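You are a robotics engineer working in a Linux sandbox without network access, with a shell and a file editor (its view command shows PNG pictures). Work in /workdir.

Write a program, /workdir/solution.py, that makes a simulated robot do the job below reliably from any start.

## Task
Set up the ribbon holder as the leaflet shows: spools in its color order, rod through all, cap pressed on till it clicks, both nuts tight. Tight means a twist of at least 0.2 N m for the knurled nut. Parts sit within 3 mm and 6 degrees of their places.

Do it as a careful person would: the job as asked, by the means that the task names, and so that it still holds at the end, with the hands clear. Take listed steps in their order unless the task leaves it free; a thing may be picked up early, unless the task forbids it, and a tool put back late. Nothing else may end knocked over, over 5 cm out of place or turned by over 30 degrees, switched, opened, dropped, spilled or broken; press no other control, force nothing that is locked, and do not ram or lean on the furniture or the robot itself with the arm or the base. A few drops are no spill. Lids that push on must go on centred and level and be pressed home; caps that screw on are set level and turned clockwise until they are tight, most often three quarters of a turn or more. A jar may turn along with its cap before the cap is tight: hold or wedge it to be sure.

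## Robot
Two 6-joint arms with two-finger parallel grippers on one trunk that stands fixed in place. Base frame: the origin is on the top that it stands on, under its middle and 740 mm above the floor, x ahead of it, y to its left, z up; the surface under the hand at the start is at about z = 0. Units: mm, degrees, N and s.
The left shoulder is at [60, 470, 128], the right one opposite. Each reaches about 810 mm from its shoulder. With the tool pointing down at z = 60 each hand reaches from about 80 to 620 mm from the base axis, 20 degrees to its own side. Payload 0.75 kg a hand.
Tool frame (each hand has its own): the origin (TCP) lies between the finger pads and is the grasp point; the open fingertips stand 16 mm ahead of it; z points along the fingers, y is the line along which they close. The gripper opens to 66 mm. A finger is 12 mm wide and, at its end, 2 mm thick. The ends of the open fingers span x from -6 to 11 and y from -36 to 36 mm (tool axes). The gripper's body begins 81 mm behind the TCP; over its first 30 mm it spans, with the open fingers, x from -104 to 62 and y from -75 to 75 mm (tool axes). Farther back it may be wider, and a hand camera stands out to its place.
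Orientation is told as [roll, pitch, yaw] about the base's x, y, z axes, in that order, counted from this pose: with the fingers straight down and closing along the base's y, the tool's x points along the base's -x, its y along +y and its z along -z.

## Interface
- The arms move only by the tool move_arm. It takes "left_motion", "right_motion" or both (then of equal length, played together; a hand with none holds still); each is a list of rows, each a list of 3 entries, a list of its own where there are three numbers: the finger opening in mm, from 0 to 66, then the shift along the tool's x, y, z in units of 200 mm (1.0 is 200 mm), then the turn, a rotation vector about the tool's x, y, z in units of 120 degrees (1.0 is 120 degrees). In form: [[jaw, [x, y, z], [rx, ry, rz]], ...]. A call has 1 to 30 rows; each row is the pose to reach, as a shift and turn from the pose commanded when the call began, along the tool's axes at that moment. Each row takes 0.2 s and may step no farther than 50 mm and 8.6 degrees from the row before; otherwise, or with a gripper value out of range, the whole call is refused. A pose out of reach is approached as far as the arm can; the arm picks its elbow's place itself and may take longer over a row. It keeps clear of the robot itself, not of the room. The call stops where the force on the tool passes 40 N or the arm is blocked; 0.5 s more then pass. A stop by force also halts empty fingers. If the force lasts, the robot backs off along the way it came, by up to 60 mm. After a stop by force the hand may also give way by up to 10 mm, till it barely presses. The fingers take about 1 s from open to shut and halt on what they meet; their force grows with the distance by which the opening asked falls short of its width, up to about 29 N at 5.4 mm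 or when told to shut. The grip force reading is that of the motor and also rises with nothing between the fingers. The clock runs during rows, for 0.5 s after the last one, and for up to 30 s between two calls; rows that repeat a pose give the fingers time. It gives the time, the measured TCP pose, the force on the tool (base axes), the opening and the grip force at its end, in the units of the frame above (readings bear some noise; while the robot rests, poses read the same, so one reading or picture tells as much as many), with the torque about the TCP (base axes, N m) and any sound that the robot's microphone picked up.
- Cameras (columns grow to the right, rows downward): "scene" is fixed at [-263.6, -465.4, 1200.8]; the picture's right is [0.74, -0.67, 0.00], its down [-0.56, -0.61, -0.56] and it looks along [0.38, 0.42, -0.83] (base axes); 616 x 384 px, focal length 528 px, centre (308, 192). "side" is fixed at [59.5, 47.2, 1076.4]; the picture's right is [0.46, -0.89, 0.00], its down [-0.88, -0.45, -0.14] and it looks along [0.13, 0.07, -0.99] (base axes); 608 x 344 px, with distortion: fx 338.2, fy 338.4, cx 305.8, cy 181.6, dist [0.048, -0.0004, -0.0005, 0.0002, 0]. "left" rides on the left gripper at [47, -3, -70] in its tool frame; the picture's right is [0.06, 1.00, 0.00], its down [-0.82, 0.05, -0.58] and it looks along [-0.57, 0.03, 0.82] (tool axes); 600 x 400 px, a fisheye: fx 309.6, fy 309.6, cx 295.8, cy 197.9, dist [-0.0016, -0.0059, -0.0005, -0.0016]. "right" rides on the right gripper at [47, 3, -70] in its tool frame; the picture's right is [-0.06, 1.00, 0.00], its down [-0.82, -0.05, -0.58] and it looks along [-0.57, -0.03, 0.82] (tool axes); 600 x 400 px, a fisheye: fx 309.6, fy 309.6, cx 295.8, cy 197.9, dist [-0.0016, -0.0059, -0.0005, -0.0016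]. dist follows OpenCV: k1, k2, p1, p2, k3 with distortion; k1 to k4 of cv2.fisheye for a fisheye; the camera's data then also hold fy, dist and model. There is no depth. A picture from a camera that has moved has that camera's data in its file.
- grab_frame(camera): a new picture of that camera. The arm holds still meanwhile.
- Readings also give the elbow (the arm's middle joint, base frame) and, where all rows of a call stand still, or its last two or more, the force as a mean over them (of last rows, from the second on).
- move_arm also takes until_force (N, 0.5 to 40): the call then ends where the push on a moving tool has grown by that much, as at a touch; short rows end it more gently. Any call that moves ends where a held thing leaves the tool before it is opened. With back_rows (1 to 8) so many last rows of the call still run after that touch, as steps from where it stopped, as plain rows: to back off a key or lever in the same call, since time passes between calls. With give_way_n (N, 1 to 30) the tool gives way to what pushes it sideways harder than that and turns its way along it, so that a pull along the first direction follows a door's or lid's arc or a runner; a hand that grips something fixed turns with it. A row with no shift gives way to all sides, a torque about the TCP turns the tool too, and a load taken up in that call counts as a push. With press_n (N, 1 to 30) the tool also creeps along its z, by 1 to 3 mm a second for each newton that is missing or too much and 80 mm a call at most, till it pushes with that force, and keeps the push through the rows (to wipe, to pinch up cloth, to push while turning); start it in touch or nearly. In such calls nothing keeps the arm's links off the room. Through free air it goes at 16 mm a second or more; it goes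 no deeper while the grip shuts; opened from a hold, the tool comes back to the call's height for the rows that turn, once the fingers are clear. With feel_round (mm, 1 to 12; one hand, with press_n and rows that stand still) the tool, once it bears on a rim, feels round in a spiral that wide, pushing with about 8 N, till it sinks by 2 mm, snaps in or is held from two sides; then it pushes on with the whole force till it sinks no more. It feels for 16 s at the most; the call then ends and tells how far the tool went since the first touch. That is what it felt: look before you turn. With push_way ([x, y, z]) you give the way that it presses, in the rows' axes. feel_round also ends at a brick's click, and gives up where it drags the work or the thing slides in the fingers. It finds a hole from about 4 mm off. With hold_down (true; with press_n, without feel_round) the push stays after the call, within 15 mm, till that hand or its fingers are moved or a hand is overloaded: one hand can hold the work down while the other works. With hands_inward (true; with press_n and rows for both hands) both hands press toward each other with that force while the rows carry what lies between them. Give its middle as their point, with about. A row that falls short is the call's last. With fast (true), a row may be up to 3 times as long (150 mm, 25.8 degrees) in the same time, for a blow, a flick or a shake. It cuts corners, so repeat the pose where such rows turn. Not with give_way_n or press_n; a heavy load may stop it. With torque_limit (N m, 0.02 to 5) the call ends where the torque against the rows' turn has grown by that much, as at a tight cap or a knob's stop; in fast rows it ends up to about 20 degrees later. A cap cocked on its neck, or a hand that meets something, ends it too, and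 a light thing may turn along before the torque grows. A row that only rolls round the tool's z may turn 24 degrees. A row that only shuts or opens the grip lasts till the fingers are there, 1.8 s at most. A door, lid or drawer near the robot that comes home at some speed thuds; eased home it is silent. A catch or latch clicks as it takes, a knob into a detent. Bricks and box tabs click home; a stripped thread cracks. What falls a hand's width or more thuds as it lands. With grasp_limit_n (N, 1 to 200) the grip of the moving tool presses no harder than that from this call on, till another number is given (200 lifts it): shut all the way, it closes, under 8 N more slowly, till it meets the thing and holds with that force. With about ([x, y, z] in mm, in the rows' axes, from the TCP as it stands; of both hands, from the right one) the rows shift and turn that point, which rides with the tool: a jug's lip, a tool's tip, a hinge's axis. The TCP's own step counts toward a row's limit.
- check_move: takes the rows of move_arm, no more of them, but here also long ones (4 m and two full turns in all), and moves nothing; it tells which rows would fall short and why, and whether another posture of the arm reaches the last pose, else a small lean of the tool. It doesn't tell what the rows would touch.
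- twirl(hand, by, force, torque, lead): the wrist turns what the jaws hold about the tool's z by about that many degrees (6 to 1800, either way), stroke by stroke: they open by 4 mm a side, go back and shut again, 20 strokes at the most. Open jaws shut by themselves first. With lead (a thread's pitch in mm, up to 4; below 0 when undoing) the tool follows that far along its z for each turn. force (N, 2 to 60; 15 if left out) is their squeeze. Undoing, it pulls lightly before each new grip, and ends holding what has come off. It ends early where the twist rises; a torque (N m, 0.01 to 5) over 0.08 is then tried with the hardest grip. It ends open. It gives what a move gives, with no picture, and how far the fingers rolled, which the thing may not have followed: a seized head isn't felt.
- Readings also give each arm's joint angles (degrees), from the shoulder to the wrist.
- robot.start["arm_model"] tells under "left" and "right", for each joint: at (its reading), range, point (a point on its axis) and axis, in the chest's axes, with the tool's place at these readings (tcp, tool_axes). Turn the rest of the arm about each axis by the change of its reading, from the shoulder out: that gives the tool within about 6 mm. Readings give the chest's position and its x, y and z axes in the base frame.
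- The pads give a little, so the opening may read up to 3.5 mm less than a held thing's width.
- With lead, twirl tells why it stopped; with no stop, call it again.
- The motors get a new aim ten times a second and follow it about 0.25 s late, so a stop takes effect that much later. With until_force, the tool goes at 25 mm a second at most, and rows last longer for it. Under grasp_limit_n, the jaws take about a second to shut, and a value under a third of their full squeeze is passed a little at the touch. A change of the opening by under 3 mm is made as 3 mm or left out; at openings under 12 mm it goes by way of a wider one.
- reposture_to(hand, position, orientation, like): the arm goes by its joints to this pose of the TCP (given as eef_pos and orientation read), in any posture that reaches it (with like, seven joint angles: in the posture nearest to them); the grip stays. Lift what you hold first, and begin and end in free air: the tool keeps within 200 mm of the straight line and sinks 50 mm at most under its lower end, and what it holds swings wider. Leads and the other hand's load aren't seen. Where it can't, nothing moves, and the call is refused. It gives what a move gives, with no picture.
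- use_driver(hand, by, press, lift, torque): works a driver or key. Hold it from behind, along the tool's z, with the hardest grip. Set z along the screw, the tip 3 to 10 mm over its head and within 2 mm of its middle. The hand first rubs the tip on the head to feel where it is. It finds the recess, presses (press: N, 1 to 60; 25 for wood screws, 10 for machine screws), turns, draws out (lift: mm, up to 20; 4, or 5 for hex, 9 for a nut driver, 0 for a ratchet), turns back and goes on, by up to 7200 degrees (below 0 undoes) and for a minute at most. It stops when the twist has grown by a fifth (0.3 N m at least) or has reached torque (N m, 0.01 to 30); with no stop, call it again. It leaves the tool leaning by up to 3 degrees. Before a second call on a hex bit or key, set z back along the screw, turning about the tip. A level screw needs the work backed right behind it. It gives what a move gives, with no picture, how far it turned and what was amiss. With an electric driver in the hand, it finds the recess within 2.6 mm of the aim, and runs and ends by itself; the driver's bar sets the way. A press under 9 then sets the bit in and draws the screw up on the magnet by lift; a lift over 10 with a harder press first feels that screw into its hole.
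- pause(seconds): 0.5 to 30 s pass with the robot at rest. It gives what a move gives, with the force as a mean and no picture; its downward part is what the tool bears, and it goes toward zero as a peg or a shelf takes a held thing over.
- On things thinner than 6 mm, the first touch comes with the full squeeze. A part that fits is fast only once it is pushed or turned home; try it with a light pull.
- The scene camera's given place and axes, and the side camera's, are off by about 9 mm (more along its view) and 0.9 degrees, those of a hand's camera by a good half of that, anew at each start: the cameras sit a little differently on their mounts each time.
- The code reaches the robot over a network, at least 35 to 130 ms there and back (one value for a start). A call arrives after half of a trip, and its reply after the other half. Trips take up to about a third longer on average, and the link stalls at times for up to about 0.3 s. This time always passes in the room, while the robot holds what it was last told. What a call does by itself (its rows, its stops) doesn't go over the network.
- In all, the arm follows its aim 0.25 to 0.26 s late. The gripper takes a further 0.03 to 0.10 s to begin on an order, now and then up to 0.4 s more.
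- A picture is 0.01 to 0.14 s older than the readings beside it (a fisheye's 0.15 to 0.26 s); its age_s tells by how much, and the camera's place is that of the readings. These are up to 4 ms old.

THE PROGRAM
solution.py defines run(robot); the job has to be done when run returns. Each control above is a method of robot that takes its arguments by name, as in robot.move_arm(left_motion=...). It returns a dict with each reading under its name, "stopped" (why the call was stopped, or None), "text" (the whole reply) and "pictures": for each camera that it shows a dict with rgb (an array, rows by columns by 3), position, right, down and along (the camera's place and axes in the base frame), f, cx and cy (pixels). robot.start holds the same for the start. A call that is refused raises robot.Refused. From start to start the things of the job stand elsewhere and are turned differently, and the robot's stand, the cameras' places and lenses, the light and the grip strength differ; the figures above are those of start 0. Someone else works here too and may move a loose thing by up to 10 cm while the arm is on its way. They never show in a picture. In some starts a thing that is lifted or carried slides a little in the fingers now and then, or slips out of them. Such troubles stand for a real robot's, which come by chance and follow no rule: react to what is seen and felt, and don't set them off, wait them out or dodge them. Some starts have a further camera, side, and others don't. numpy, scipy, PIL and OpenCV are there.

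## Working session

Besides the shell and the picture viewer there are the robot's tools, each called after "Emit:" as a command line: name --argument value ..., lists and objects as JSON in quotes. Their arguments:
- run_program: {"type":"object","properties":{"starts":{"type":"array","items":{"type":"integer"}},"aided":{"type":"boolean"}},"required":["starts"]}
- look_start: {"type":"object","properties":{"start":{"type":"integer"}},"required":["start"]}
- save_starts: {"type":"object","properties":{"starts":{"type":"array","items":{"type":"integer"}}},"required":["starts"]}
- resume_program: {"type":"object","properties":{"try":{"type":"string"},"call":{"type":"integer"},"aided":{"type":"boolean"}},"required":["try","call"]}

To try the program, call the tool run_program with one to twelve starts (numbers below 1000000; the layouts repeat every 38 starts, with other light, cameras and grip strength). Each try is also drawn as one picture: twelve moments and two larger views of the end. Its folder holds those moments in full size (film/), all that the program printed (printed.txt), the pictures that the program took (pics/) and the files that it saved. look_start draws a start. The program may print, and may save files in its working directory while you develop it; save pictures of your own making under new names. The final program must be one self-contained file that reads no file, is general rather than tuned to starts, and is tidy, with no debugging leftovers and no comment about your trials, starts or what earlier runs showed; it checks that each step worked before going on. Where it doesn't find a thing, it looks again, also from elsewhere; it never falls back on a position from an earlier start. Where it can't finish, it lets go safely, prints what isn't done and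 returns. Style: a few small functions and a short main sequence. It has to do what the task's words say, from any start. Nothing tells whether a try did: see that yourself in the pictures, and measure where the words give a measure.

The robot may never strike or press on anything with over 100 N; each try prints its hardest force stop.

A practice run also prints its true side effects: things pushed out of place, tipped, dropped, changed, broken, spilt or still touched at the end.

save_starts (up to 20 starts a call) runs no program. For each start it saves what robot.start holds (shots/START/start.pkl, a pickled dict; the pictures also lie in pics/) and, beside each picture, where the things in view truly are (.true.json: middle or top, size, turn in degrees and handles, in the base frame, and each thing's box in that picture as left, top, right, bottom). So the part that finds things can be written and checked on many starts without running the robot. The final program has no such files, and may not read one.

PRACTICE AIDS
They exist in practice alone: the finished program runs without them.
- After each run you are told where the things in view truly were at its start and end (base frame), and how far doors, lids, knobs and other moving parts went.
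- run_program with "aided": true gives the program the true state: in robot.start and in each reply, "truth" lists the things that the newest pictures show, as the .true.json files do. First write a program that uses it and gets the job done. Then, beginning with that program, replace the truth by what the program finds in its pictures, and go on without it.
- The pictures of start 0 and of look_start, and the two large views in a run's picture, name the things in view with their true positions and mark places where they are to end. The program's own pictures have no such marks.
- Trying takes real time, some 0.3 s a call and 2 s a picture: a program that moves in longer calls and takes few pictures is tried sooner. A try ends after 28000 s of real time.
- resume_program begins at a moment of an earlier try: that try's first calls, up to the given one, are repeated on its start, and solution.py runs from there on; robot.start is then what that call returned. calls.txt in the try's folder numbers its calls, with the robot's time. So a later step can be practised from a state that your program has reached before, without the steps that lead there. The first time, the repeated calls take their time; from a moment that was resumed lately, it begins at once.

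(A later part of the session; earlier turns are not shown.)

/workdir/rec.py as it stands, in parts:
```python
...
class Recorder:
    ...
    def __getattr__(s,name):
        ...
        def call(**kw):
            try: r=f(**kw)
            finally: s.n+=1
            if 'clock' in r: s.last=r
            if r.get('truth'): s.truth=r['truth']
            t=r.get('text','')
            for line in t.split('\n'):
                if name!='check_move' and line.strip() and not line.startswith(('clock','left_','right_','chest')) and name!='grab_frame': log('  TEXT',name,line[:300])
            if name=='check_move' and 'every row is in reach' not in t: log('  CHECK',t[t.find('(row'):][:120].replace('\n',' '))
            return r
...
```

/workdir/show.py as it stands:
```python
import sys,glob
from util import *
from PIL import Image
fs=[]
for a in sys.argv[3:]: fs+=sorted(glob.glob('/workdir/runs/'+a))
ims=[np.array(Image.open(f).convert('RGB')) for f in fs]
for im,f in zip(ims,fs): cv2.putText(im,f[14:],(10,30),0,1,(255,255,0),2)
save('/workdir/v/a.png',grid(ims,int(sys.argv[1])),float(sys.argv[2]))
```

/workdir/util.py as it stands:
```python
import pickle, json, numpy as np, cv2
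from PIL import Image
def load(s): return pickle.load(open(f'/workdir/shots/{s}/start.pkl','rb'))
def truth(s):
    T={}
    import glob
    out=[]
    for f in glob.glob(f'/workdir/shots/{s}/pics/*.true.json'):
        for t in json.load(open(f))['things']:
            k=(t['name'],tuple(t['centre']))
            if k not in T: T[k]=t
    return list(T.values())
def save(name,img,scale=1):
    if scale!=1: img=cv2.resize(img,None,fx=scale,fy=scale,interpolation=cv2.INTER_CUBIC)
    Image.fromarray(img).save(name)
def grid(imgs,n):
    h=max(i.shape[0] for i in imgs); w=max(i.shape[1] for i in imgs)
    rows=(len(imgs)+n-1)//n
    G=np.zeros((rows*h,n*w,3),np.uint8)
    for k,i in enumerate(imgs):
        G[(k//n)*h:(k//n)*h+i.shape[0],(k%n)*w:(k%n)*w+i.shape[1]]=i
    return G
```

```bash
cd /workdir && grep -v "find \|run up" runs/016_start0/notes.txt | cut -c1-190; echo; grep -v "find \|run up" runs/016_start2/notes.txt | tail -32| cut -c1-190
```

```text
   4 left spot 0.88 511 [ 4.5 -1.6 -2.6  0.7  0.1  1.1]
   5   TEXT move_arm left joints allow a turn about the tool's z of: [170.0, -170.0]
   8   TEXT move_arm left joints allow a turn about the tool's z of: [210.0, -130.0]
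  11   TEXT move_arm left joints allow a turn about the tool's z of: [280.0, -60.0]
  14   TEXT move_arm left joints allow a turn about the tool's z of: [240.0, -110.0]
  17   TEXT move_arm left joints allow a turn about the tool's z of: [130.0, -210.0]
  20   TEXT move_arm left joints allow a turn about the tool's z of: [70.0, -270.0]
  23   TEXT move_arm left joints allow a turn about the tool's z of: [140.0, -200.0]
  26   TEXT move_arm left joints allow a turn about the tool's z of: [170.0, -170.0]
  28 11 [-0.5 -1.1 -0.9 -0.1  0.6 -0.1 -0.  -0.3  0.1  0.2 -0.6 -2.  -0.2  5.3  0.4  0.1 -0.3 -0.9] rms 0.37
  29   TEXT move_arm left joints allow a turn about the tool's z of: [190.0, -150.0]
  30   TEXT move_arm right joints allow a turn about the tool's z of: [170.0, -170.0]
  33   TEXT move_arm right joints allow a turn about the tool's z of: [110.0, -230.0]
  36   TEXT move_arm right joints allow a turn about the tool's z of: [80.0, -260.0]
  39   TEXT move_arm right joints allow a turn about the tool's z of: [160.0, -190.0]
  42   TEXT move_arm right joints allow a turn about the tool's z of: [210.0, -130.0]
  45   TEXT move_arm right joints allow a turn about the tool's z of: [250.0, -90.0]
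  48   TEXT move_arm right joints allow a turn about the tool's z of: [220.0, -120.0]
  51   TEXT move_arm right joints allow a turn about the tool's z of: [150.0, -190.0]
  53 11 [-7.1 -4.3 -2.1  0.1 -0.   0.1 -0.  -0.5 -0.2  1.4 -3.1 -1.1  0.9 -2.6  6.5 -0.4  0.4 -0. ] rms 0.44
  55   TEXT move_arm right joints allow a turn about the tool's z of: [130.0, -210.0]
  57   TEXT move_arm left joints allow a turn about the tool's z of: [320.0, -20.0]
  61   TEXT move_arm left joints allow a turn about the tool's z of: [240.0, -100.0]
  65   TEXT move_arm left joints allow a turn about the tool's z of: [230.0, -110.0]
  69   TEXT move_arm left joints allow a turn about the tool's z of: [220.0, -120.0]
  73   TEXT move_arm left joints allow a turn about the tool's z of: [200.0, -150.0]
  77   TEXT move_arm left joints allow a turn about the tool's z of: [170.0, -170.0]
  81   TEXT move_arm left joints allow a turn about the tool's z of: [180.0, -160.0]
  85   TEXT move_arm left joints allow a turn about the tool's z of: [190.0, -150.0]
  89   TEXT move_arm left joints allow a turn about the tool's z of: [190.0, -150.0]
  91   TEXT move_arm right joints allow a turn about the tool's z of: [100.0, -250.0]
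  95   TEXT move_arm right joints allow a turn about the tool's z of: [100.0, -240.0]
  99   TEXT move_arm right joints allow a turn about the tool's z of: [120.0, -230.0]
 103   TEXT move_arm right joints allow a turn about the tool's z of: [130.0, -210.0]
 107   TEXT move_arm right joints allow a turn about the tool's z of: [140.0, -200.0]
 111   TEXT move_arm right joints allow a turn about the tool's z of: [120.0, -220.0]
 113 leaflet [159.2  21.6   0.9  -0.1  -0.5  -2.9] 0.62 457
 113 order ['red', 'orange', 'yellow', 'green', 'blue'] [3.5 3.5 2.9 1.  1. ] [3.5 3.5 2.9 1.  1. ]
 113 CHECKPOINT {'order': ['red', 'orange', 'yellow', 'green', 'blue'], 'step': 0} real 167 clock 140.5
 115   TEXT move_arm right joints allow a turn about the tool's z of: [130.0, -210.0]
 116 pick divider left cost 7 [-138.3  170.3   45.6   44.5 -174.4   -0. ]
 118   TEXT move_arm left joints allow a turn about the tool's z of: [250.0, -90.0]
 120   seen 0.89 [0.1 0.4 0.4] [-0.   0.   0.1]
 121   TEXT move_arm left joints allow a turn about the tool's z of: [250.0, -90.0]
 122   TEXT move_arm left joints allow a turn about the tool's z of: [250.0, -90.0]
 123   TEXT move_arm left joints allow a turn about the tool's z of: [250.0, -90.0]
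 123   closed 3.0 [-0.2  0.7  1.5  0.1  0.   0.2] [-0.2  0.2  8.1]
 123   draw 36
 124   TEXT move_arm left joints allow a turn about the tool's z of: [260.0, -90.0]
 125   TEXT move_arm left joints allow a turn about the tool's z of: [260.0, -90.0]
 127   TEXT move_arm left joints allow a turn about the tool's z of: [230.0, -110.0]
 129   sight 1.0 45 [-0.5  0.1 -0.1  1.   0.9  0.2] | holder 0.95 352 [-0.3  0.1 -0.1  0.1 -0.1  0.1]
 130   TEXT move_arm left joints allow a turn about the tool's z of: [230.0, -110.0]
 131   TEXT move_arm left joints allow a turn about the tool's z of: [230.0, -110.0]
 132   TEXT move_arm left joints allow a turn about the tool's z of: [230.0, -110.0]
 132   entering [ 0.   0.6  8.8 -0.1 -0.1  0. ] [0.5 0.2 3.5]
 133   TEXT move_arm left joints allow a turn about the tool's z of: [230.0, -110.0]
 133   down [-0.   0.4  0.6 -0.3 -0.2  0. ] [ 1.1 -1.6  3.4]
 134   TEXT move_arm left joints allow a turn about the tool's z of: [230.0, -110.0]
 135   TEXT move_arm left joints allow a turn about the tool's z of: [230.0, -110.0]
 136   TEXT move_arm left joints allow a turn about the tool's z of: [230.0, -110.0]
 138   check 1.0 86 [ 0.3 -0.2 -0.3] [-0.1  0.1 -0.1]
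 138 CHECKPOINT {'order': ['red', 'orange', 'yellow', 'green', 'blue'], 'step': 1} real 232 clock 197.4
 139 pick divider left cost 7 [-138.1  167.7   48.2   44.6 -174.4   -0.1]
 141   TEXT move_arm left joints allow a turn about the tool's z of: [260.0, -90.0]
 143   seen 0.87 [ 0.7  0.5 -0.3] [ 0.  -0.  -0.2]
 144   TEXT move_arm left joints allow a turn about the tool's z of: [250.0, -90.0]
 145   TEXT move_arm left joints allow a turn about the tool's z of: [250.0, -90.0]
 146   TEXT move_arm left joints allow a turn about the tool's z of: [250.0, -90.0]
 147   TEXT move_arm left joints allow a turn about the tool's z of: [250.0, -90.0]
 147   closed 3.0 [ 0.4 -0.4  0.8 -0.2  0.1 -0.1] [-0.2 -1.   8.6]
 148   TEXT move_arm left joints allow a turn about the tool's z of: [250.0, -90.0]
 150   TEXT move_arm left joints allow a turn about the tool's z of: [230.0, -120.0]
 152   sight 1.0 29 [ 0.1  0.1  1.2  0.  -0.6  0.1] | holder 0.9 315 [-0.3  0.1 -0.3  0.2  0.1  0.1]
 153   TEXT move_arm left joints allow a turn about the tool's z of: [230.0, -120.0]
 154   TEXT move_arm left joints allow a turn about the tool's z of: [230.0, -120.0]
 154   entering [0.6 0.8 6.5 0.5 0.3 0.1] [-0.5  2.6  1.7]
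 155   TEXT move_arm left joints allow a turn about the tool's z of: [230.0, -120.0]
 155   down [ 0.2 -0.2  1.   0.  -0.   0. ] [ 2.  -1.8  6.8]
 156   TEXT move_arm left joints allow a turn about the tool's z of: [230.0, -120.0]
 157   TEXT move_arm left joints allow a turn about the tool's z of: [230.0, -120.0]
 158   TEXT move_arm left joints allow a turn about the tool's z of: [230.0, -120.0]
 160   check 1.0 88 [ 0.7 -0.5  0.4] [ 0.1  0.3 -0.2]
 160 CHECKPOINT {'order': ['red', 'orange', 'yellow', 'green', 'blue'], 'step': 2} real 265 clock 227.0
 161 pick divider left cost 7 [-154.   198.    47.4   44.9 -174.3   -0.1]
 163   TEXT move_arm left joints allow a turn about the tool's z of: [250.0, -90.0]
 165   seen 0.88 [-0.4  1.5 -0.3] [-0.  -0.  -0.7]
 166   TEXT move_arm left joints allow a turn about the tool's z of: [250.0, -90.0]
 167   TEXT move_arm left joints allow a turn about the tool's z of: [250.0, -90.0]
 168   TEXT move_arm left joints allow a turn about the tool's z of: [250.0, -90.0]
 168   closed 3.0 [-0.1 -0.4  0.3  0.   0.1  0. ] [ 1.  -1.5  9.3]
 169   TEXT move_arm left joints allow a turn about the tool's z of: [250.0, -90.0]
 171   TEXT move_arm left joints allow a turn about the tool's z of: [220.0, -120.0]
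 173   sight 0.96 27 [-0.2  0.1  0.7  0.  -0.4  0.1] | holder 0.87 242 [-0.2  0.1  0.3  0.1 -0.   0.1]
 174   TEXT move_arm left joints allow a turn about the tool's z of: [220.0, -120.0]
 175   TEXT move_arm left joints allow a turn about the tool's z of: [220.0, -120.0]
 175   entering [-0.3  0.3  6.7  0.2  0.2  0.1] [ 0.7 -2.6  2.9]
 176   TEXT move_arm left joints allow a turn about the tool's z of: [220.0, -120.0]
 176   down [ 0.3 -0.4  0.2  0.1  0.2  0.1] [-0.8  0.2 13.4]
 177   TEXT move_arm left joints allow a turn about the tool's z of: [220.0, -120.0]
 178   TEXT move_arm left joints allow a turn about the tool's z of: [220.0, -120.0]
 179   TEXT move_arm left joints allow a turn about the tool's z of: [220.0, -120.0]
 181   check 0.98 45 [ 0.7 -0.4  0.4] [ 0.4  0.  -0.1]
 181 CHECKPOINT {'order': ['red', 'orange', 'yellow', 'green', 'blue'], 'step': 3} real 297 clock 254.4
 182 pick divider left cost 6 [-169.8  228.9   46.    46.9 -173.7   -0.2]
 184   TEXT move_arm left joints allow a turn about the tool's z of: [250.0, -90.0]
 186   seen 0.86 [-1.   2.6  0.3] [-0.   0.  -2.1]
 187   TEXT move_arm left joints allow a turn about the tool's z of: [250.0, -90.0]
 188   TEXT move_arm left joints allow a turn about the tool's z of: [250.0, -90.0]
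 189   TEXT move_arm left joints allow a turn about the tool's z of: [250.0, -90.0]
 189   closed 1.9 [-0.6 -0.7 -0.7 -0.1 -0.3  0.3] [-0.1 -1.   6.2]
 190   TEXT move_arm left joints allow a turn about the tool's z of: [250.0, -90.0]
 192   TEXT move_arm left joints allow a turn about the tool's z of: [220.0, -120.0]
 194   sight 0.95 21 [-1.4 -0.3 -0.6  0.   0.1 -0.2] | holder 0.92 152 [-0.1  0.1  0.3  0.   0.   0. ]
 195   TEXT move_arm left joints allow a turn about the tool's z of: [220.0, -120.0]
 196   TEXT move_arm left joints allow a turn about the tool's z of: [220.0, -120.0]
 197   TEXT move_arm left joints allow a turn about the tool's z of: [220.0, -120.0]
 197   entering [ 1.  -1.6 14.3 -0.7 -0.4  0. ] [ 0.9 -2.5 21.2]
 198   TEXT move_arm left joints allow a turn about the tool's z of: [220.0, -120.0]
 199   TEXT move_arm left joints allow a turn about the tool's z of: [220.0, -120.0]
 200   TEXT move_arm left joints allow a turn about the tool's z of: [220.0, -120.0]
 200   entering [-0.5 -0.2 14.4 -0.5 -0.2  0.4] [-1.3  0.9 15.2]
 201   TEXT move_arm left joints allow a turn about the tool's z of: [220.0, -120.0]
 202   TEXT move_arm left joints allow a turn about the tool's z of: [220.0, -120.0]
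 203   TEXT move_arm left joints allow a turn about the tool's z of: [220.0, -120.0]
 203   entering [-0.3  0.  14.3 -0.2 -0.2 -0.1] [-1.9 -1.  20.2]
 204   TEXT move_arm left joints allow a turn about the tool's z of: [220.0, -120.0]
 206   sight 0.96 22 [-0.1 -0.1 -0.1  0.1 -0.   0. ] | holder 0.79 120 [-0.2  0.2  0.2 -0.1 -0.   0. ]
 207   TEXT move_arm left joints allow a turn about the tool's z of: [220.0, -120.0]
 208   TEXT move_arm left joints allow a turn about the tool's z of: [220.0, -120.0]
 208   entering [ 0.6 -1.1 14.4 -0.3 -0.6  0.2] [ 2.3 -1.3 18.8]
 209   TEXT move_arm left joints allow a turn about the tool's z of: [220.0, -120.0]
 210   TEXT move_arm left joints allow a turn about the tool's z of: [220.0, -120.0]
 211   TEXT move_arm left joints allow a turn about the tool's z of: [220.0, -120.0]
 212   TEXT move_arm left joints allow a turn about the tool's z of: [220.0, -120.0]
 212   entering [ 2.  -0.7  9.7 -0.4 -0.3  0.3] [ 1.9 -2.1  5.2]
 213   TEXT move_arm left joints allow a turn about the tool's z of: [220.0, -120.0]
 213   down [ 1.7 -0.5  0.8 -0.2 -0.3  0.2] [ 2.6 -2.5  6.9]
 214   TEXT move_arm left joints allow a turn about the tool's z of: [220.0, -120.0]
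 215   TEXT move_arm left joints allow a turn about the tool's z of: [220.0, -120.0]
 216   TEXT move_arm left joints allow a turn about the tool's z of: [220.0, -120.0]
 218   check 0.96 44 [ 0.6 -0.5  0.3] [ 0.3 -0.  -0.2]
 218 CHECKPOINT {'order': ['red', 'orange', 'yellow', 'green', 'blue'], 'step': 4} real 372 clock 306.5
 220   TEXT move_arm left joints allow a turn about the tool's z of: [190.0, -150.0]
 221 pick red spool right cost 6 [-179.5 -243.1   39.1 -146.6  104.4    0. ]
 223   TEXT move_arm right joints allow a turn about the tool's z of: [210.0, -140.0]
 225   seen 0.39 [ 0.4 -1.3  0.5] [-0.1 -0.   0.8]
 226   TEXT move_arm right joints allow a turn about the tool's z of: [210.0, -130.0]
 227   TEXT move_arm right joints allow a turn about the tool's z of: [210.0, -130.0]
 228   TEXT move_arm right joints allow a turn about the tool's z of: [210.0, -130.0]
 229   TEXT move_arm right joints allow a turn about the tool's z of: [210.0, -130.0]
 229   closed 54.8 [-0.3  0.2  0.1  0.   0.1 -0.2] [ 1.  -0.5  6.6]
 230   TEXT move_arm right joints allow a turn about the tool's z of: [210.0, -130.0]
 232   TEXT move_arm right joints allow a turn about the tool's z of: [90.0, -250.0]
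 233   TEXT move_arm right joints allow a turn about the tool's z of: [100.0, -250.0]
 234   TEXT move_arm right joints allow a turn about the tool's z of: [100.0, -250.0]
 234   laid [ 0.1 -0.3 -0.8  0.2  0.1  0.1] [ 1.1  6.  11.5]
 235   TEXT move_arm right joints allow a turn about the tool's z of: [100.0, -250.0]
 236   TEXT move_arm right joints allow a turn about the tool's z of: [100.0, -250.0]
 237   TEXT move_arm right joints allow a turn about the tool's z of: [100.0, -250.0]
 239   TEXT move_arm right joints allow a turn about the tool's z of: [130.0, -210.0]
 240 pick red spool left cost 10 [-146.9  -49.6   33.8    0.1 -179.9   -0.3]
 242   TEXT move_arm left joints allow a turn about the tool's z of: [240.0, -100.0]
 244   seen 0.48 [-1.2  0.9  1.2] [-0.   0.3  0.1]
 245   TEXT move_arm left joints allow a turn about the tool's z of: [240.0, -100.0]
 246   TEXT move_arm left joints allow a turn about the tool's z of: [240.0, -100.0]
 247   TEXT move_arm left joints allow a turn about the tool's z of: [240.0, -100.0]
 247   closed 54.4 [ 0.9 -0.6 -0.1  0.   0.   0.2] [-2.4  4.4  6.5]
 248   TEXT move_arm left joints allow a turn about the tool's z of: [240.0, -100.0]
 250   TEXT move_arm left joints allow a turn about the tool's z of: [130.0, -210.0]
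 252   sight 0.56 53 [-0.8  0.   0.2 -0.   1.7  0. ] | holder 0.87 287 [-0.   0.   0.1 -0.1 -0.1 -0.1]
 253   TEXT move_arm left joints allow a turn about the tool's z of: [130.0, -220.0]
 254   TEXT move_arm left joints allow a turn about the tool's z of: [130.0, -210.0]
 255   TEXT move_arm left joints allow a turn about the tool's z of: [130.0, -220.0]
 255   entering [ 0.5 -0.3 41.4 -0.2  0.  -0.1] [ 0.8 -0.8  3.7]
 256   TEXT move_arm left joints allow a turn about the tool's z of: [130.0, -220.0]
 256   down [ 0.7 -0.1  1.4 -0.2 -0.   0.4] [-0.6 -1.3 10. ]
 257   TEXT move_arm left joints allow a turn about the tool's z of: [130.0, -210.0]
 258   TEXT move_arm left joints allow a turn about the tool's z of: [130.0, -210.0]
 259   TEXT move_arm left joints allow a turn about the tool's z of: [130.0, -210.0]
 261   check 0.67 50 [-0.7 -0.3  1.5] [2.8 0.3 0.2]
 261 CHECKPOINT {'order': ['red', 'orange', 'yellow', 'green', 'blue'], 'step': 5} real 468 clock 389.4
 262 pick orange spool left cost 6 [-234.5  -93.4   38.8 -104.9 -146.2   -0. ]
 264   TEXT move_arm left joints allow a turn about the tool's z of: [190.0, -160.0]
 266   seen 0.39 [-1.3  2.4  1.1] [0.2 0.1 1.3]
 267   TEXT move_arm left joints allow a turn about the tool's z of: [190.0, -160.0]
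 268   TEXT move_arm left joints allow a turn about the tool's z of: [90.0, -160.0]
 269   TEXT move_arm left joints allow a turn about the tool's z of: [90.0, -160.0]
 269   closed 54.8 [ 0.1 -0.5 -1.1  0.1 -0.1 -0.3] [ 0.1 -3.   8.6]
 270   TEXT move_arm left joints allow a turn about the tool's z of: [190.0, -160.0]
 272   TEXT move_arm left joints allow a turn about the tool's z of: [130.0, -210.0]
 274   sight 0.48 46 [-0.4 -0.  -0.   0.   1.8  0. ] | holder 0.86 210 [-0.1 -0.1  0.1  0.   0.  -0. ]
 275   TEXT move_arm left joints allow a turn about the tool's z of: [130.0, -210.0]
 276   TEXT move_arm left joints allow a turn about the tool's z of: [130.0, -210.0]
 276   entering [ 0.6 -0.2 43.7 -0.1  0.  -0.1] [ 1.5 -1.1  2.7]
 277   TEXT move_arm left joints allow a turn about the tool's z of: [130.0, -210.0]
 277   down [ 0.1  0.4  1.9 -0.2 -0.   0.1] [ 1.7 -1.9  7.6]
 278   TEXT move_arm left joints allow a turn about the tool's z of: [130.0, -210.0]
 279   TEXT move_arm left joints allow a turn about the tool's z of: [130.0, -210.0]
 280   TEXT move_arm left joints allow a turn about the tool's z of: [130.0, -210.0]
 282   check 0.64 49 [1.5 0.2 1.8] [2.5 0.1 0.2]
 282 CHECKPOINT {'order': ['red', 'orange', 'yellow', 'green', 'blue'], 'step': 6} real 505 clock 421.9
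 284   TEXT move_arm left joints allow a turn about the tool's z of: [190.0, -150.0]
 285 pick yellow spool right cost 6 [-159.1 -295.4   38.3  144.3 -107.5    0.1]
 287   TEXT move_arm right joints allow a turn about the tool's z of: [210.0, -130.0]
 289   seen 0.43 [-0.5 -0.7  1.3] [-0.1 -0.   3.3]
 290   TEXT move_arm right joints allow a turn about the tool's z of: [210.0, -130.0]
 291   TEXT move_arm right joints allow a turn about the tool's z of: [210.0, -130.0]
 292   TEXT move_arm right joints allow a turn about the tool's z of: [210.0, -130.0]
 292   closed 54.8 [-0.2 -0.2  0.3 -0.2  0.   0.1] [-0.5  1.4  6.1]
 293   TEXT move_arm right joints allow a turn about the tool's z of: [210.0, -130.0]
 295   TEXT move_arm right joints allow a turn about the tool's z of: [100.0, -250.0]
 296   TEXT move_arm right joints allow a turn about the tool's z of: [100.0, -250.0]
 297   TEXT move_arm right joints allow a turn about the tool's z of: [100.0, -250.0]
 297   laid [ 1.2 -0.2 -0.6  0.1 -0.1  0. ] [1.3 4.2 7.6]
 298   TEXT move_arm right joints allow a turn about the tool's z of: [100.0, -250.0]
 299   TEXT move_arm right joints allow a turn about the tool's z of: [100.0, -250.0]
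 300   TEXT move_arm right joints allow a turn about the tool's z of: [100.0, -250.0]
 302   TEXT move_arm right joints allow a turn about the tool's z of: [130.0, -210.0]
 303 pick yellow spool left cost 9 [-145.9  -49.4   34.1   -0.   179.9    0.1]
 305   TEXT move_arm left joints allow a turn about the tool's z of: [240.0, -100.0]
 307   seen 0.5 [-1.   0.2  1.1] [-0.   0.3 -0. ]
 308   TEXT move_arm left joints allow a turn about the tool's z of: [240.0, -100.0]
 309   TEXT move_arm left joints allow a turn about the tool's z of: [240.0, -100.0]
 310   TEXT move_arm left joints allow a turn about the tool's z of: [240.0, -100.0]
 310   closed 54.4 [-0.1  0.6 -0.   0.3 -0.2  0.2] [ 0.6 -0.2 12.7]
 311   TEXT move_arm left joints allow a turn about the tool's z of: [240.0, -100.0]
 313   TEXT move_arm left joints allow a turn about the tool's z of: [130.0, -210.0]
 315   sight 0.56 53 [-0.9 -0.   0.7  0.   2.   0.3] | holder 0.78 144 [-0.2  0.1 -0.1  0.  -0.   0. ]
 316   TEXT move_arm left joints allow a turn about the tool's z of: [130.0, -210.0]
 317   TEXT move_arm left joints allow a turn about the tool's z of: [130.0, -210.0]
 318   TEXT move_arm left joints allow a turn about the tool's z of: [130.0, -210.0]
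 318   entering [-0.6 -0.1 44.4 -0.3 -0.2  0. ] [ 0.9 -1.6  3. ]
 319   TEXT move_arm left joints allow a turn about the tool's z of: [130.0, -210.0]
 319   down [-0.4 -0.3  1.7 -0.4 -0.3  0.2] [ 1.1 -1.  10.2]
 320   TEXT move_arm left joints allow a turn about the tool's z of: [130.0, -210.0]
 321   TEXT move_arm left joints allow a turn about the tool's z of: [130.0, -210.0]
 322   TEXT move_arm left joints allow a turn about the tool's z of: [130.0, -210.0]
 324   check 0.62 50 [-0.7 -1.1  1.9] [2.5 0.1 0.3]
 324 CHECKPOINT {'order': ['red', 'orange', 'yellow', 'green', 'blue'], 'step': 7} real 590 clock 505.1
 325 pick green spool left cost 6 [-215.  -146.2   38.9 -101.8 -148.5   -0. ]
 327   TEXT move_arm left joints allow a turn about the tool's z of: [190.0, -160.0]
 329   seen 0.26 [-1.9  3.2  0.4] [ 0.1  0.  -1.1]
 330   TEXT move_arm left joints allow a turn about the tool's z of: [190.0, -160.0]
 331   TEXT move_arm left joints allow a turn about the tool's z of: [190.0, -160.0]
 332   TEXT move_arm left joints allow a turn about the tool's z of: [190.0, -160.0]
 333   TEXT move_arm left joints allow a turn about the tool's z of: [190.0, -160.0]
 333   closed 54.8 [-0.3 -0.3  0.1  0.   0.1  0. ] [ 0.6 -2.2 11. ]
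 334   TEXT move_arm left joints allow a turn about the tool's z of: [190.0, -160.0]
 336   TEXT move_arm left joints allow a turn about the tool's z of: [140.0, -200.0]
 338   sight 0.39 37 [ 0.2 -0.1 -0.7  0.   0.8  0.1] | holder 0.87 75 [-0.2 -0.  -0.1 -0.  -0.  -0.1]
 339   TEXT move_arm left joints allow a turn about the tool's z of: [140.0, -200.0]
 340   TEXT move_arm left joints allow a turn about the tool's z of: [140.0, -200.0]
 340   entering [-1.1  0.  40.5  0.   0.1  0.3] [ 3.4 -6.5  2.3]
 341   TEXT move_arm left joints allow a turn about the tool's z of: [140.0, -210.0]
 341   down [ 0.2 -0.3  2.5 -0.3 -0.1  0.4] [ 0.5 -2.5  3.3]
 342   TEXT move_arm left joints allow a turn about the tool's z of: [140.0, -200.0]
 343   TEXT move_arm left joints allow a turn about the tool's z of: [140.0, -200.0]
 344   TEXT move_arm left joints allow a turn about the tool's z of: [140.0, -200.0]
 346   check 0.5 44 [ 1.3 -2.3  0.1] [ 1.2 -0.2 -1. ]
 346 CHECKPOINT {'order': ['red', 'orange', 'yellow', 'green', 'blue'], 'step': 8} real 620 clock 538.5
 347 pick blue spool left cost 5 [-195.9 -198.2   39.3  103.7  147.1   -0. ]
 349   TEXT move_arm left joints allow a turn about the tool's z of: [180.0, -160.0]
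 351   seen 0.43 [-2.3  3.4  0.2] [ 0.1  0.1 -0.1]
 352   TEXT move_arm left joints allow a turn about the tool's z of: [180.0, -160.0]
 353   TEXT move_arm left joints allow a turn about the tool's z of: [180.0, -160.0]
 354   TEXT move_arm left joints allow a turn about the tool's z of: [180.0, -160.0]
 354   closed 54.8 [-0.5 -0.3 -1.3  0.  -0.1  0.1] [-1.3  2.6  4.8]
 355   TEXT move_arm left joints allow a turn about the tool's z of: [180.0, -160.0]
 357   TEXT move_arm left joints allow a turn about the tool's z of: [140.0, -200.0]
 359   sight 0.46 43 [-0.2 -0.1 -0.4  0.   1.   0. ] | holder 0.87 86 [-0.4  0.1 -0.3 -0.   0.  -0.1]
 360   TEXT move_arm left joints allow a turn about the tool's z of: [140.0, -200.0]
 361   TEXT move_arm left joints allow a turn about the tool's z of: [140.0, -200.0]
 361   entering [ 0.8 -0.7 43.6 -0.1 -0.1  0.1] [ 4.6 -6.7  1.5]
 362   TEXT move_arm left joints allow a turn about the tool's z of: [140.0, -200.0]
 362   down [ 3.6  3.4 14.5 -0.4 -0.9  0.4] [-0.7  6.2 12.8]
 363   TEXT move_arm left joints allow a turn about the tool's z of: [140.0, -200.0]
 364   TEXT move_arm left joints allow a turn about the tool's z of: [140.0, -200.0]
 365   TEXT move_arm left joints allow a turn about the tool's z of: [140.0, -200.0]
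 367   check 0.25 19 [-1.4  0.5 -0.4] [-1.  -0.1 -2.4]
 367 CHECKPOINT {'order': ['red', 'orange', 'yellow', 'green', 'blue'], 'step': 9} real 653 clock 571.1
 369   TEXT move_arm left joints allow a turn about the tool's z of: [190.0, -150.0]
 370 pick rod right cost 62 [  51.1 -378.    29.  -135.9   90.7   30.2]
 372   TEXT move_arm right joints allow a turn about the tool's z of: [280.0, -60.0]
 374   seen 0.15 [-0.3 -0.   0.1] [ 0.1  0.  -0.8]
 374 Traceback (most recent call last):
  File "solution.py", line 1343, in run
    arm,goal=fetch(cell,thing,seat); how(cell,arm,goal,*a); checkpoint(cell,order=order,step=i+1)
             ~~~~~^^^^^^^^^^^^^^^^^
  File "solution.py", line 1207, in fetch
    return pick(cell, thing, options)
  File "solution.py", line 1127, in pick
    arm, goal = grasp(cell, thing, options)
                ~~~~~^^^^^^^^^^^^^^^^^^^^^^
  File "solution.py", line 1112, in grasp
    raise Trouble(f'the {thing.kind.name} is not where it was')
<run_path>.Trouble: the rod is not where it was


 240   TEXT move_arm left joints allow a turn about the tool's z of: [160.0, -180.0]
 241   TEXT move_arm left joints allow a turn about the tool's z of: [160.0, -180.0]
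 241   closed 54.5 [ 0.2  0.8 -1.1  0.1  0.   0.1] [ 1.6 -4.6 10.4]
 242   TEXT move_arm left joints allow a turn about the tool's z of: [160.0, -180.0]
 244   TEXT move_arm left joints allow a turn about the tool's z of: [130.0, -220.0]
 246   sight 0.55 51 [-0.7 -0.   0.7  0.   1.7  0.1] | holder 0.79 243 [ 0.1 -0.   0.  -0.1 -0.  -0. ]
 247   TEXT move_arm left joints allow a turn about the tool's z of: [130.0, -220.0]
 248   TEXT move_arm left joints allow a turn about the tool's z of: [130.0, -220.0]
 248   entering [-0.6  0.5 43.5 -0.1 -0.2 -0. ] [ 0.6 -0.7  3.3]
 249   TEXT move_arm left joints allow a turn about the tool's z of: [130.0, -220.0]
 249   down [-1.4 -0.   1.4 -0.3 -0.1  0. ] [ 1.6 -2.3  8.7]
 250   TEXT move_arm left joints allow a turn about the tool's z of: [130.0, -220.0]
 251   TEXT move_arm left joints allow a turn about the tool's z of: [120.0, -220.0]
 252   TEXT move_arm left joints allow a turn about the tool's z of: [120.0, -220.0]
 254   check 0.59 49 [-1.  -0.5  1.8] [2.6 0.1 0.2]
 254 CHECKPOINT {'order': ['red', 'orange', 'yellow', 'green', 'blue'], 'step': 5} real 409 clock 376.9
 254   refused [-210.8 -212.7   40.1 -116.8 -137.    -0. ]
 254   refused [-209.5 -212.5   40.  -112.3 -131.7   11.5]
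 254   refused [-212.2 -212.9   40.   112.3  131.8   11.6]
 254 Traceback (most recent call last):
  File "solution.py", line 1343, in run
    arm,goal=fetch(cell,thing,seat); how(cell,arm,goal,*a); checkpoint(cell,order=order,step=i+1)
             ~~~~~^^^^^^^^^^^^^^^^^
  File "solution.py", line 1207, in fetch
    return pick(cell, thing, options)
  File "solution.py", line 1127, in pick
    arm, goal = grasp(cell, thing, options)
                ~~~~~^^^^^^^^^^^^^^^^^^^^^^
  File "solution.py", line 1104, in grasp
    raise Trouble(f'no arm can take the {thing.kind.name}')
<run_path>.Trouble: no arm can take the orange spool
```

```bash
cd /workdir && sed -i "s/line.startswith(('clock','left_','right_','chest'))/line.startswith(('clock','left_','right_','chest','left joints allow','right joints allow'))/" rec.py && python show.py 2 0.65 016_start0/k0266_seen.jpg 016_start0/k0359_sight.jpg 016_start0/k0346_check.jpg 016_start0/k0367_check.jpg 016_start0/k0374_seen.jpg 016_start0/k0206_sight.jpg
```

```text
(no output)
```

View /workdir/v/a.png

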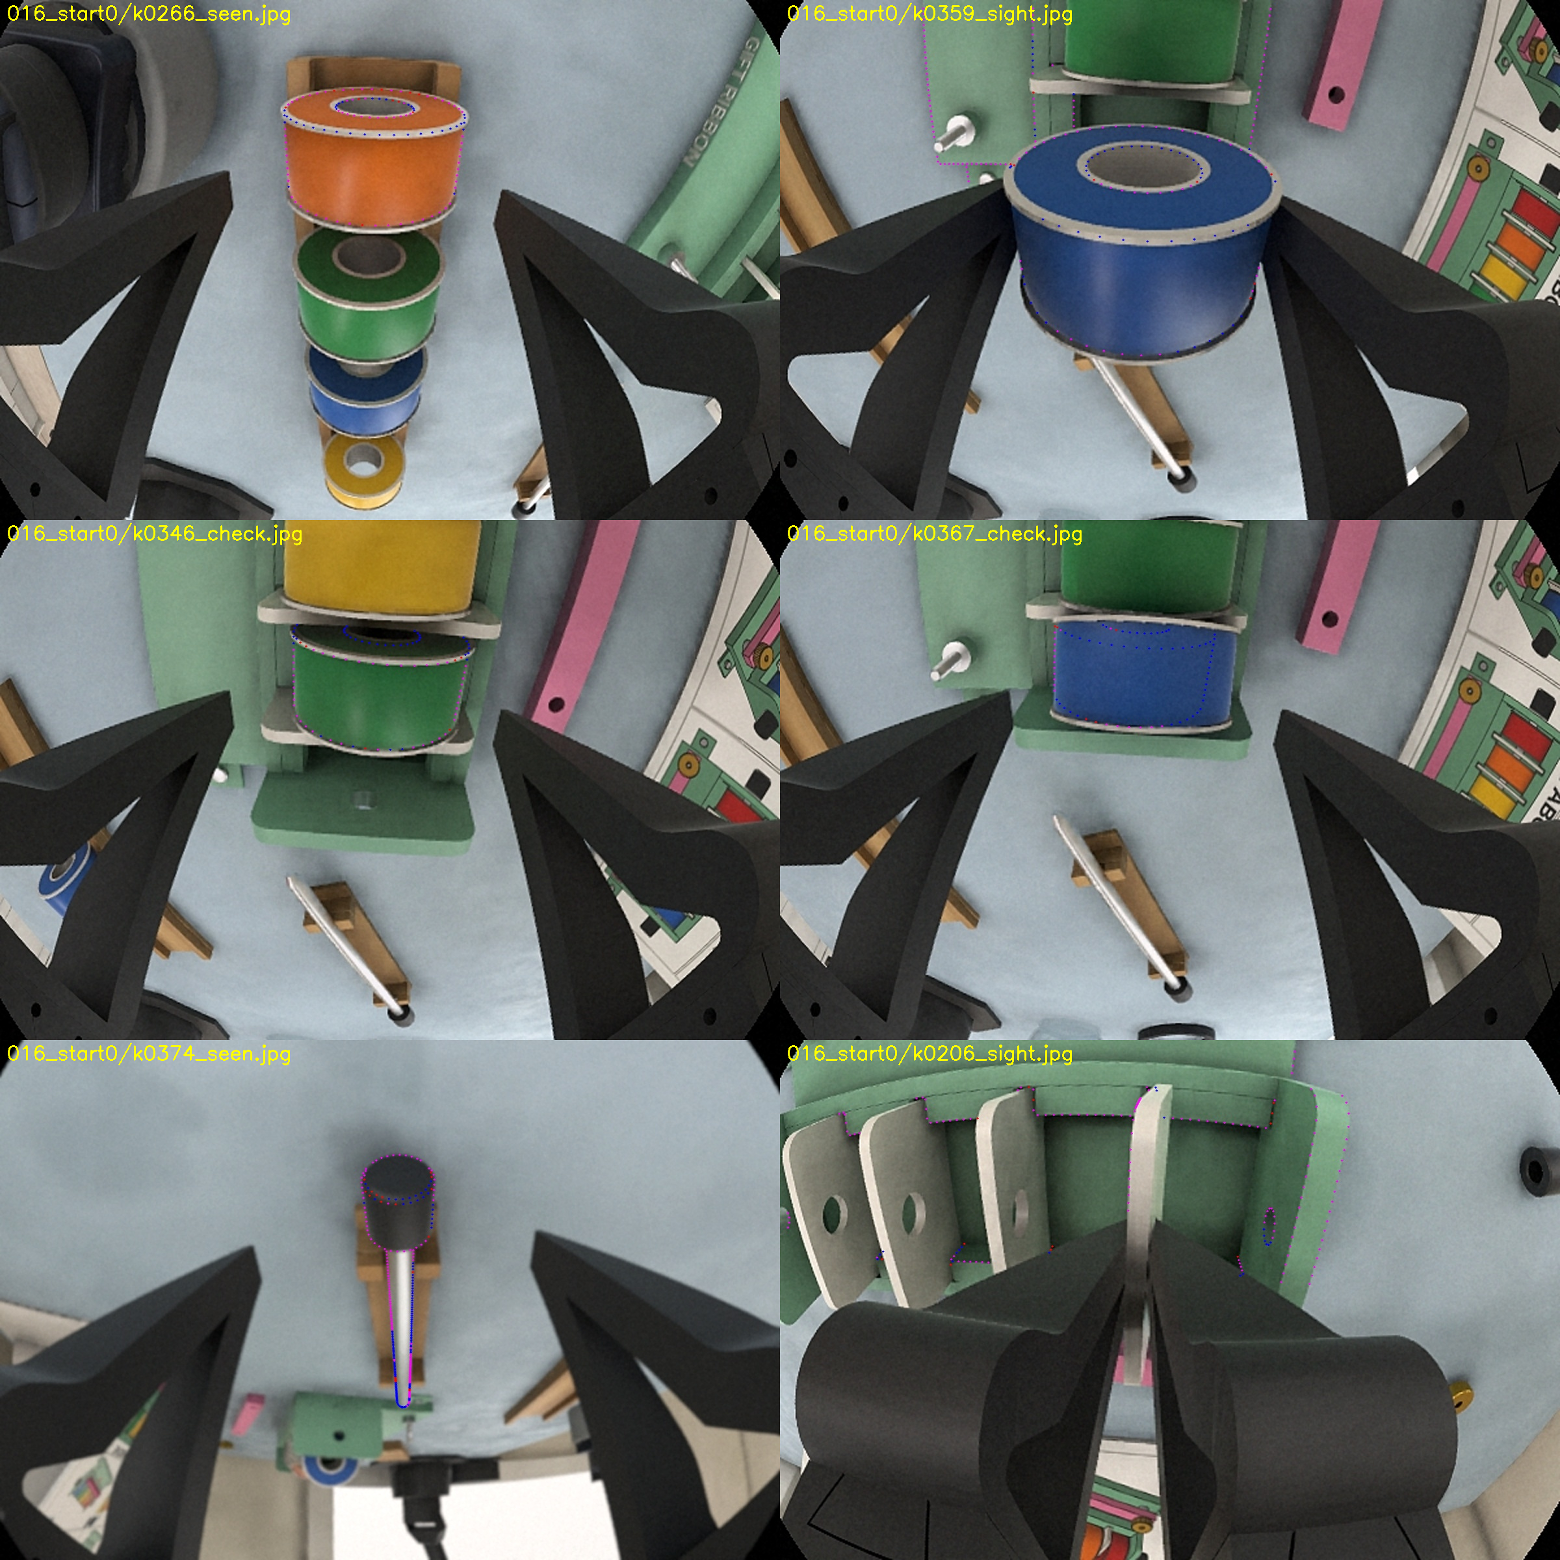

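```bash
cd /workdir && ls runs/016_start0/film; ls runs/016_start0/pics | tail -8; python - <<'E'
from util import *
import glob
f=sorted(glob.glob('runs/016_start0/film/*'))
im=np.array(Image.open('runs/016_start0/film.png').convert('RGB')); print(im.shape)
a=np.array(Image.open('runs/016_start0/pics/374_right.png').convert('RGB'))[250:390,200:380]
b=np.array(Image.open('runs/016_start0/pics/367_left.png').convert('RGB'))[20:200,160:390]
h=im.shape[0]
c=im[int(h*.55):]
save('v/a.png',np.vstack([grid([cv2.resize(a,None,fx=4,fy=4,interpolation=cv2.INTER_CUBIC),cv2.resize(b,None,fx=3.2,fy=3.2,interpolation=cv2.INTER_CUBIC)],2)[:,:1400],cv2.resize(c,(1400,int(c.shape[0]*1400/c.shape[1])))]))
E
```

```text
00_0s.png
01_26s.png
02_53s.png
03_79s.png
04_110s.png
05_139s.png
06_195s.png
07_244s.png
08_304s.png
09_381s.png
10_482s.png
11_585s.png
393_left.json
393_left.png
401_left.json
401_left.png
410_left.json
410_left.png
417_right.json
417_right.png
(1000, 1280, 3)Traceback (most recent call last):
  File "<stdin>", line 5, in <module>
    fp = builtins.open(filename, "rb")
FileNotFoundError: [Errno 2] No such file or directory: 'runs/016_start0/pics/374_right.png'
```

View /workdir/v/a.png

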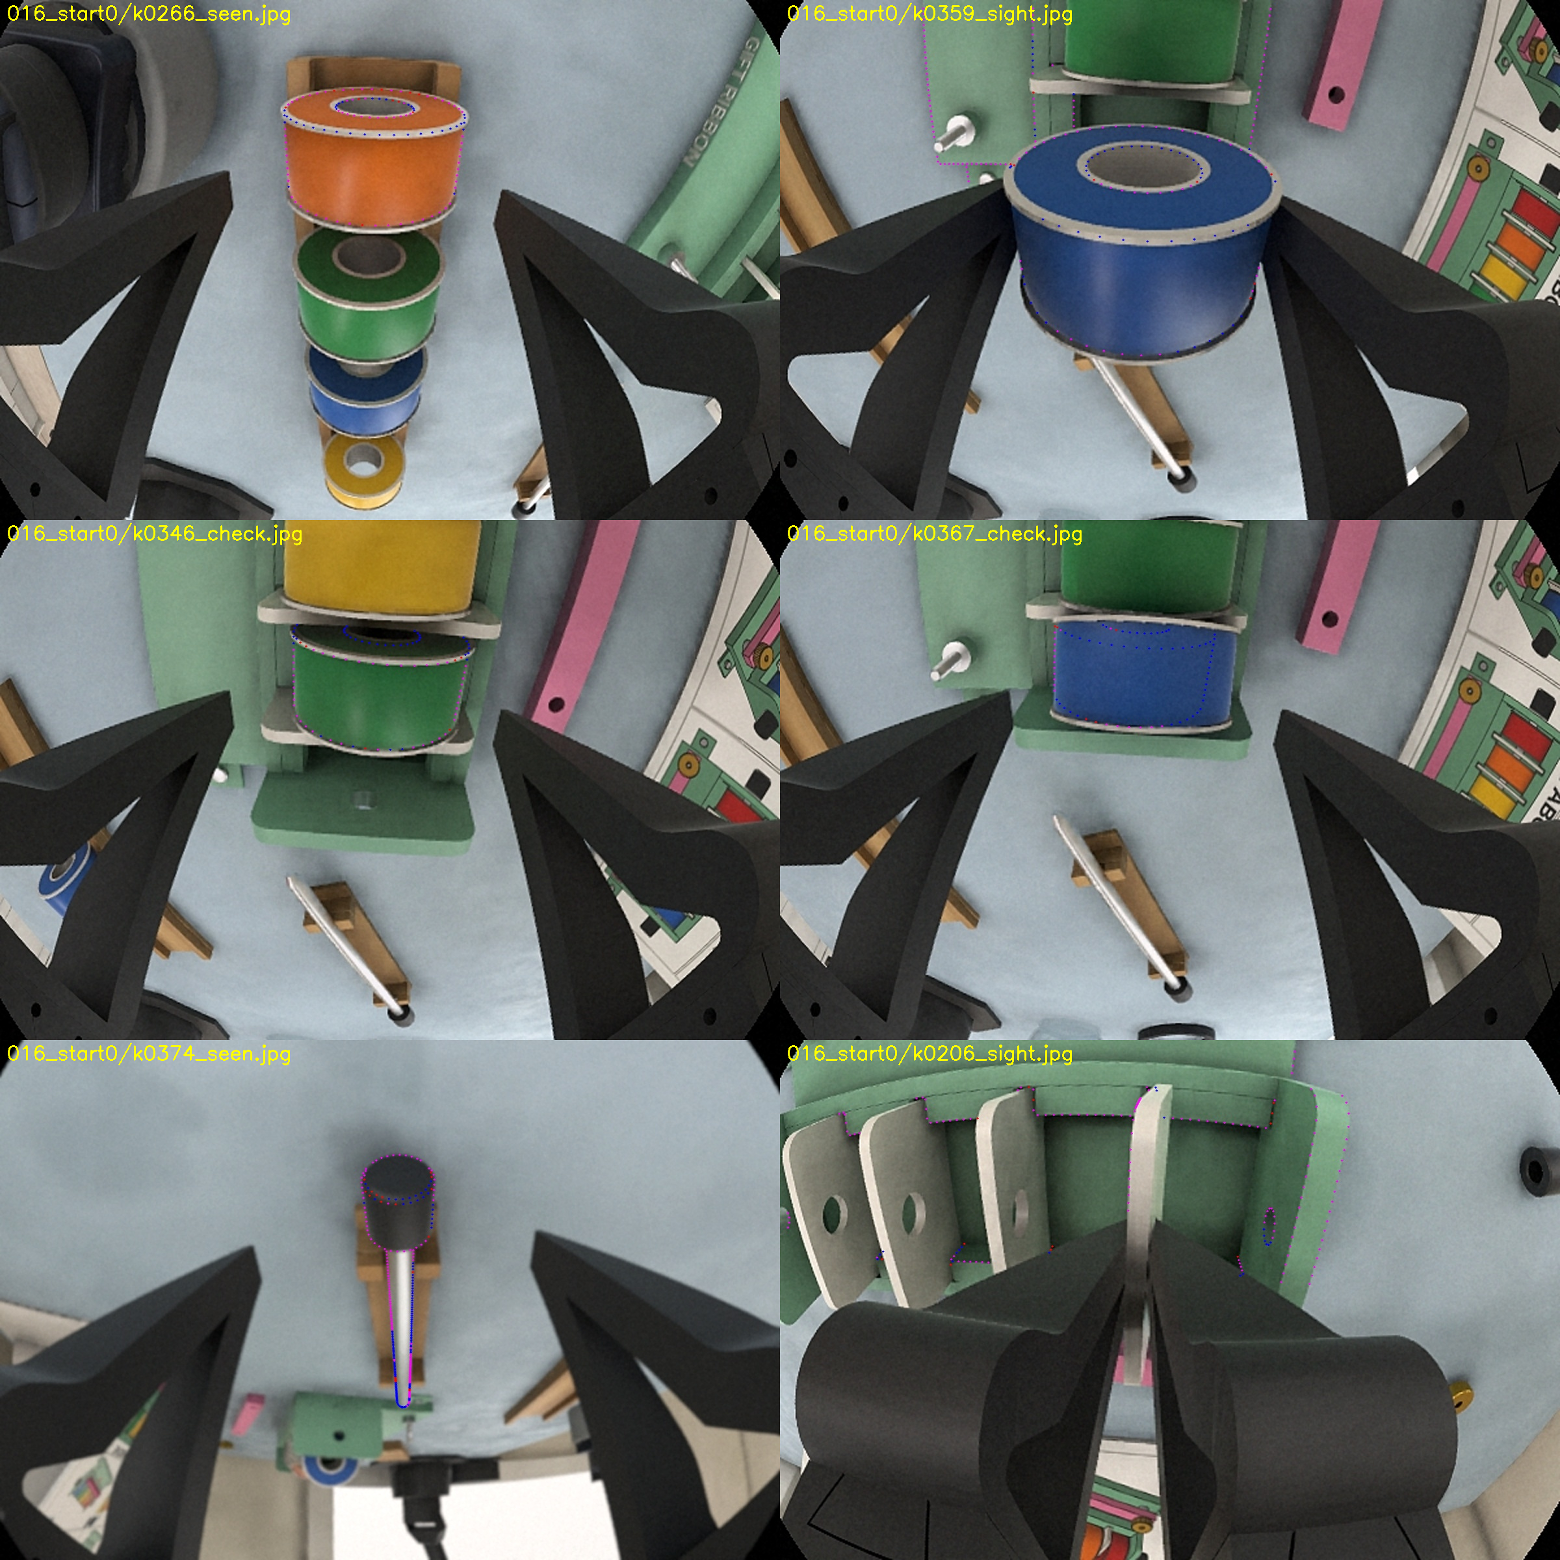

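```bash
cd /workdir && tail -3 runs/016_start0/calls.txt; head -3 runs/016_start0/calls.txt; python - <<'E'
from util import *
im=np.array(Image.open('runs/016_start0/film.png').convert('RGB'))
a=np.array(Image.open('runs/016_start0/pics/417_right.png').convert('RGB'))[260:390,200:370]
b=np.array(Image.open('runs/016_start0/pics/410_left.png').convert('RGB'))[40:200,170:380]
h=im.shape[0]
c=im[int(h*.6):]
save('v/a.png',np.vstack([np.hstack([cv2.resize(a,(640,490),interpolation=cv2.INTER_CUBIC),cv2.resize(b,(640,490),interpolation=cv2.INTER_CUBIC)]),c]))
E
```

```text
372 583.8 s move_arm
373 585.0 s pause
374 585.0 s grab_frame
1 2.3 s reposture_to
2 3.4 s reposture_to
3 4.5 s pause
```

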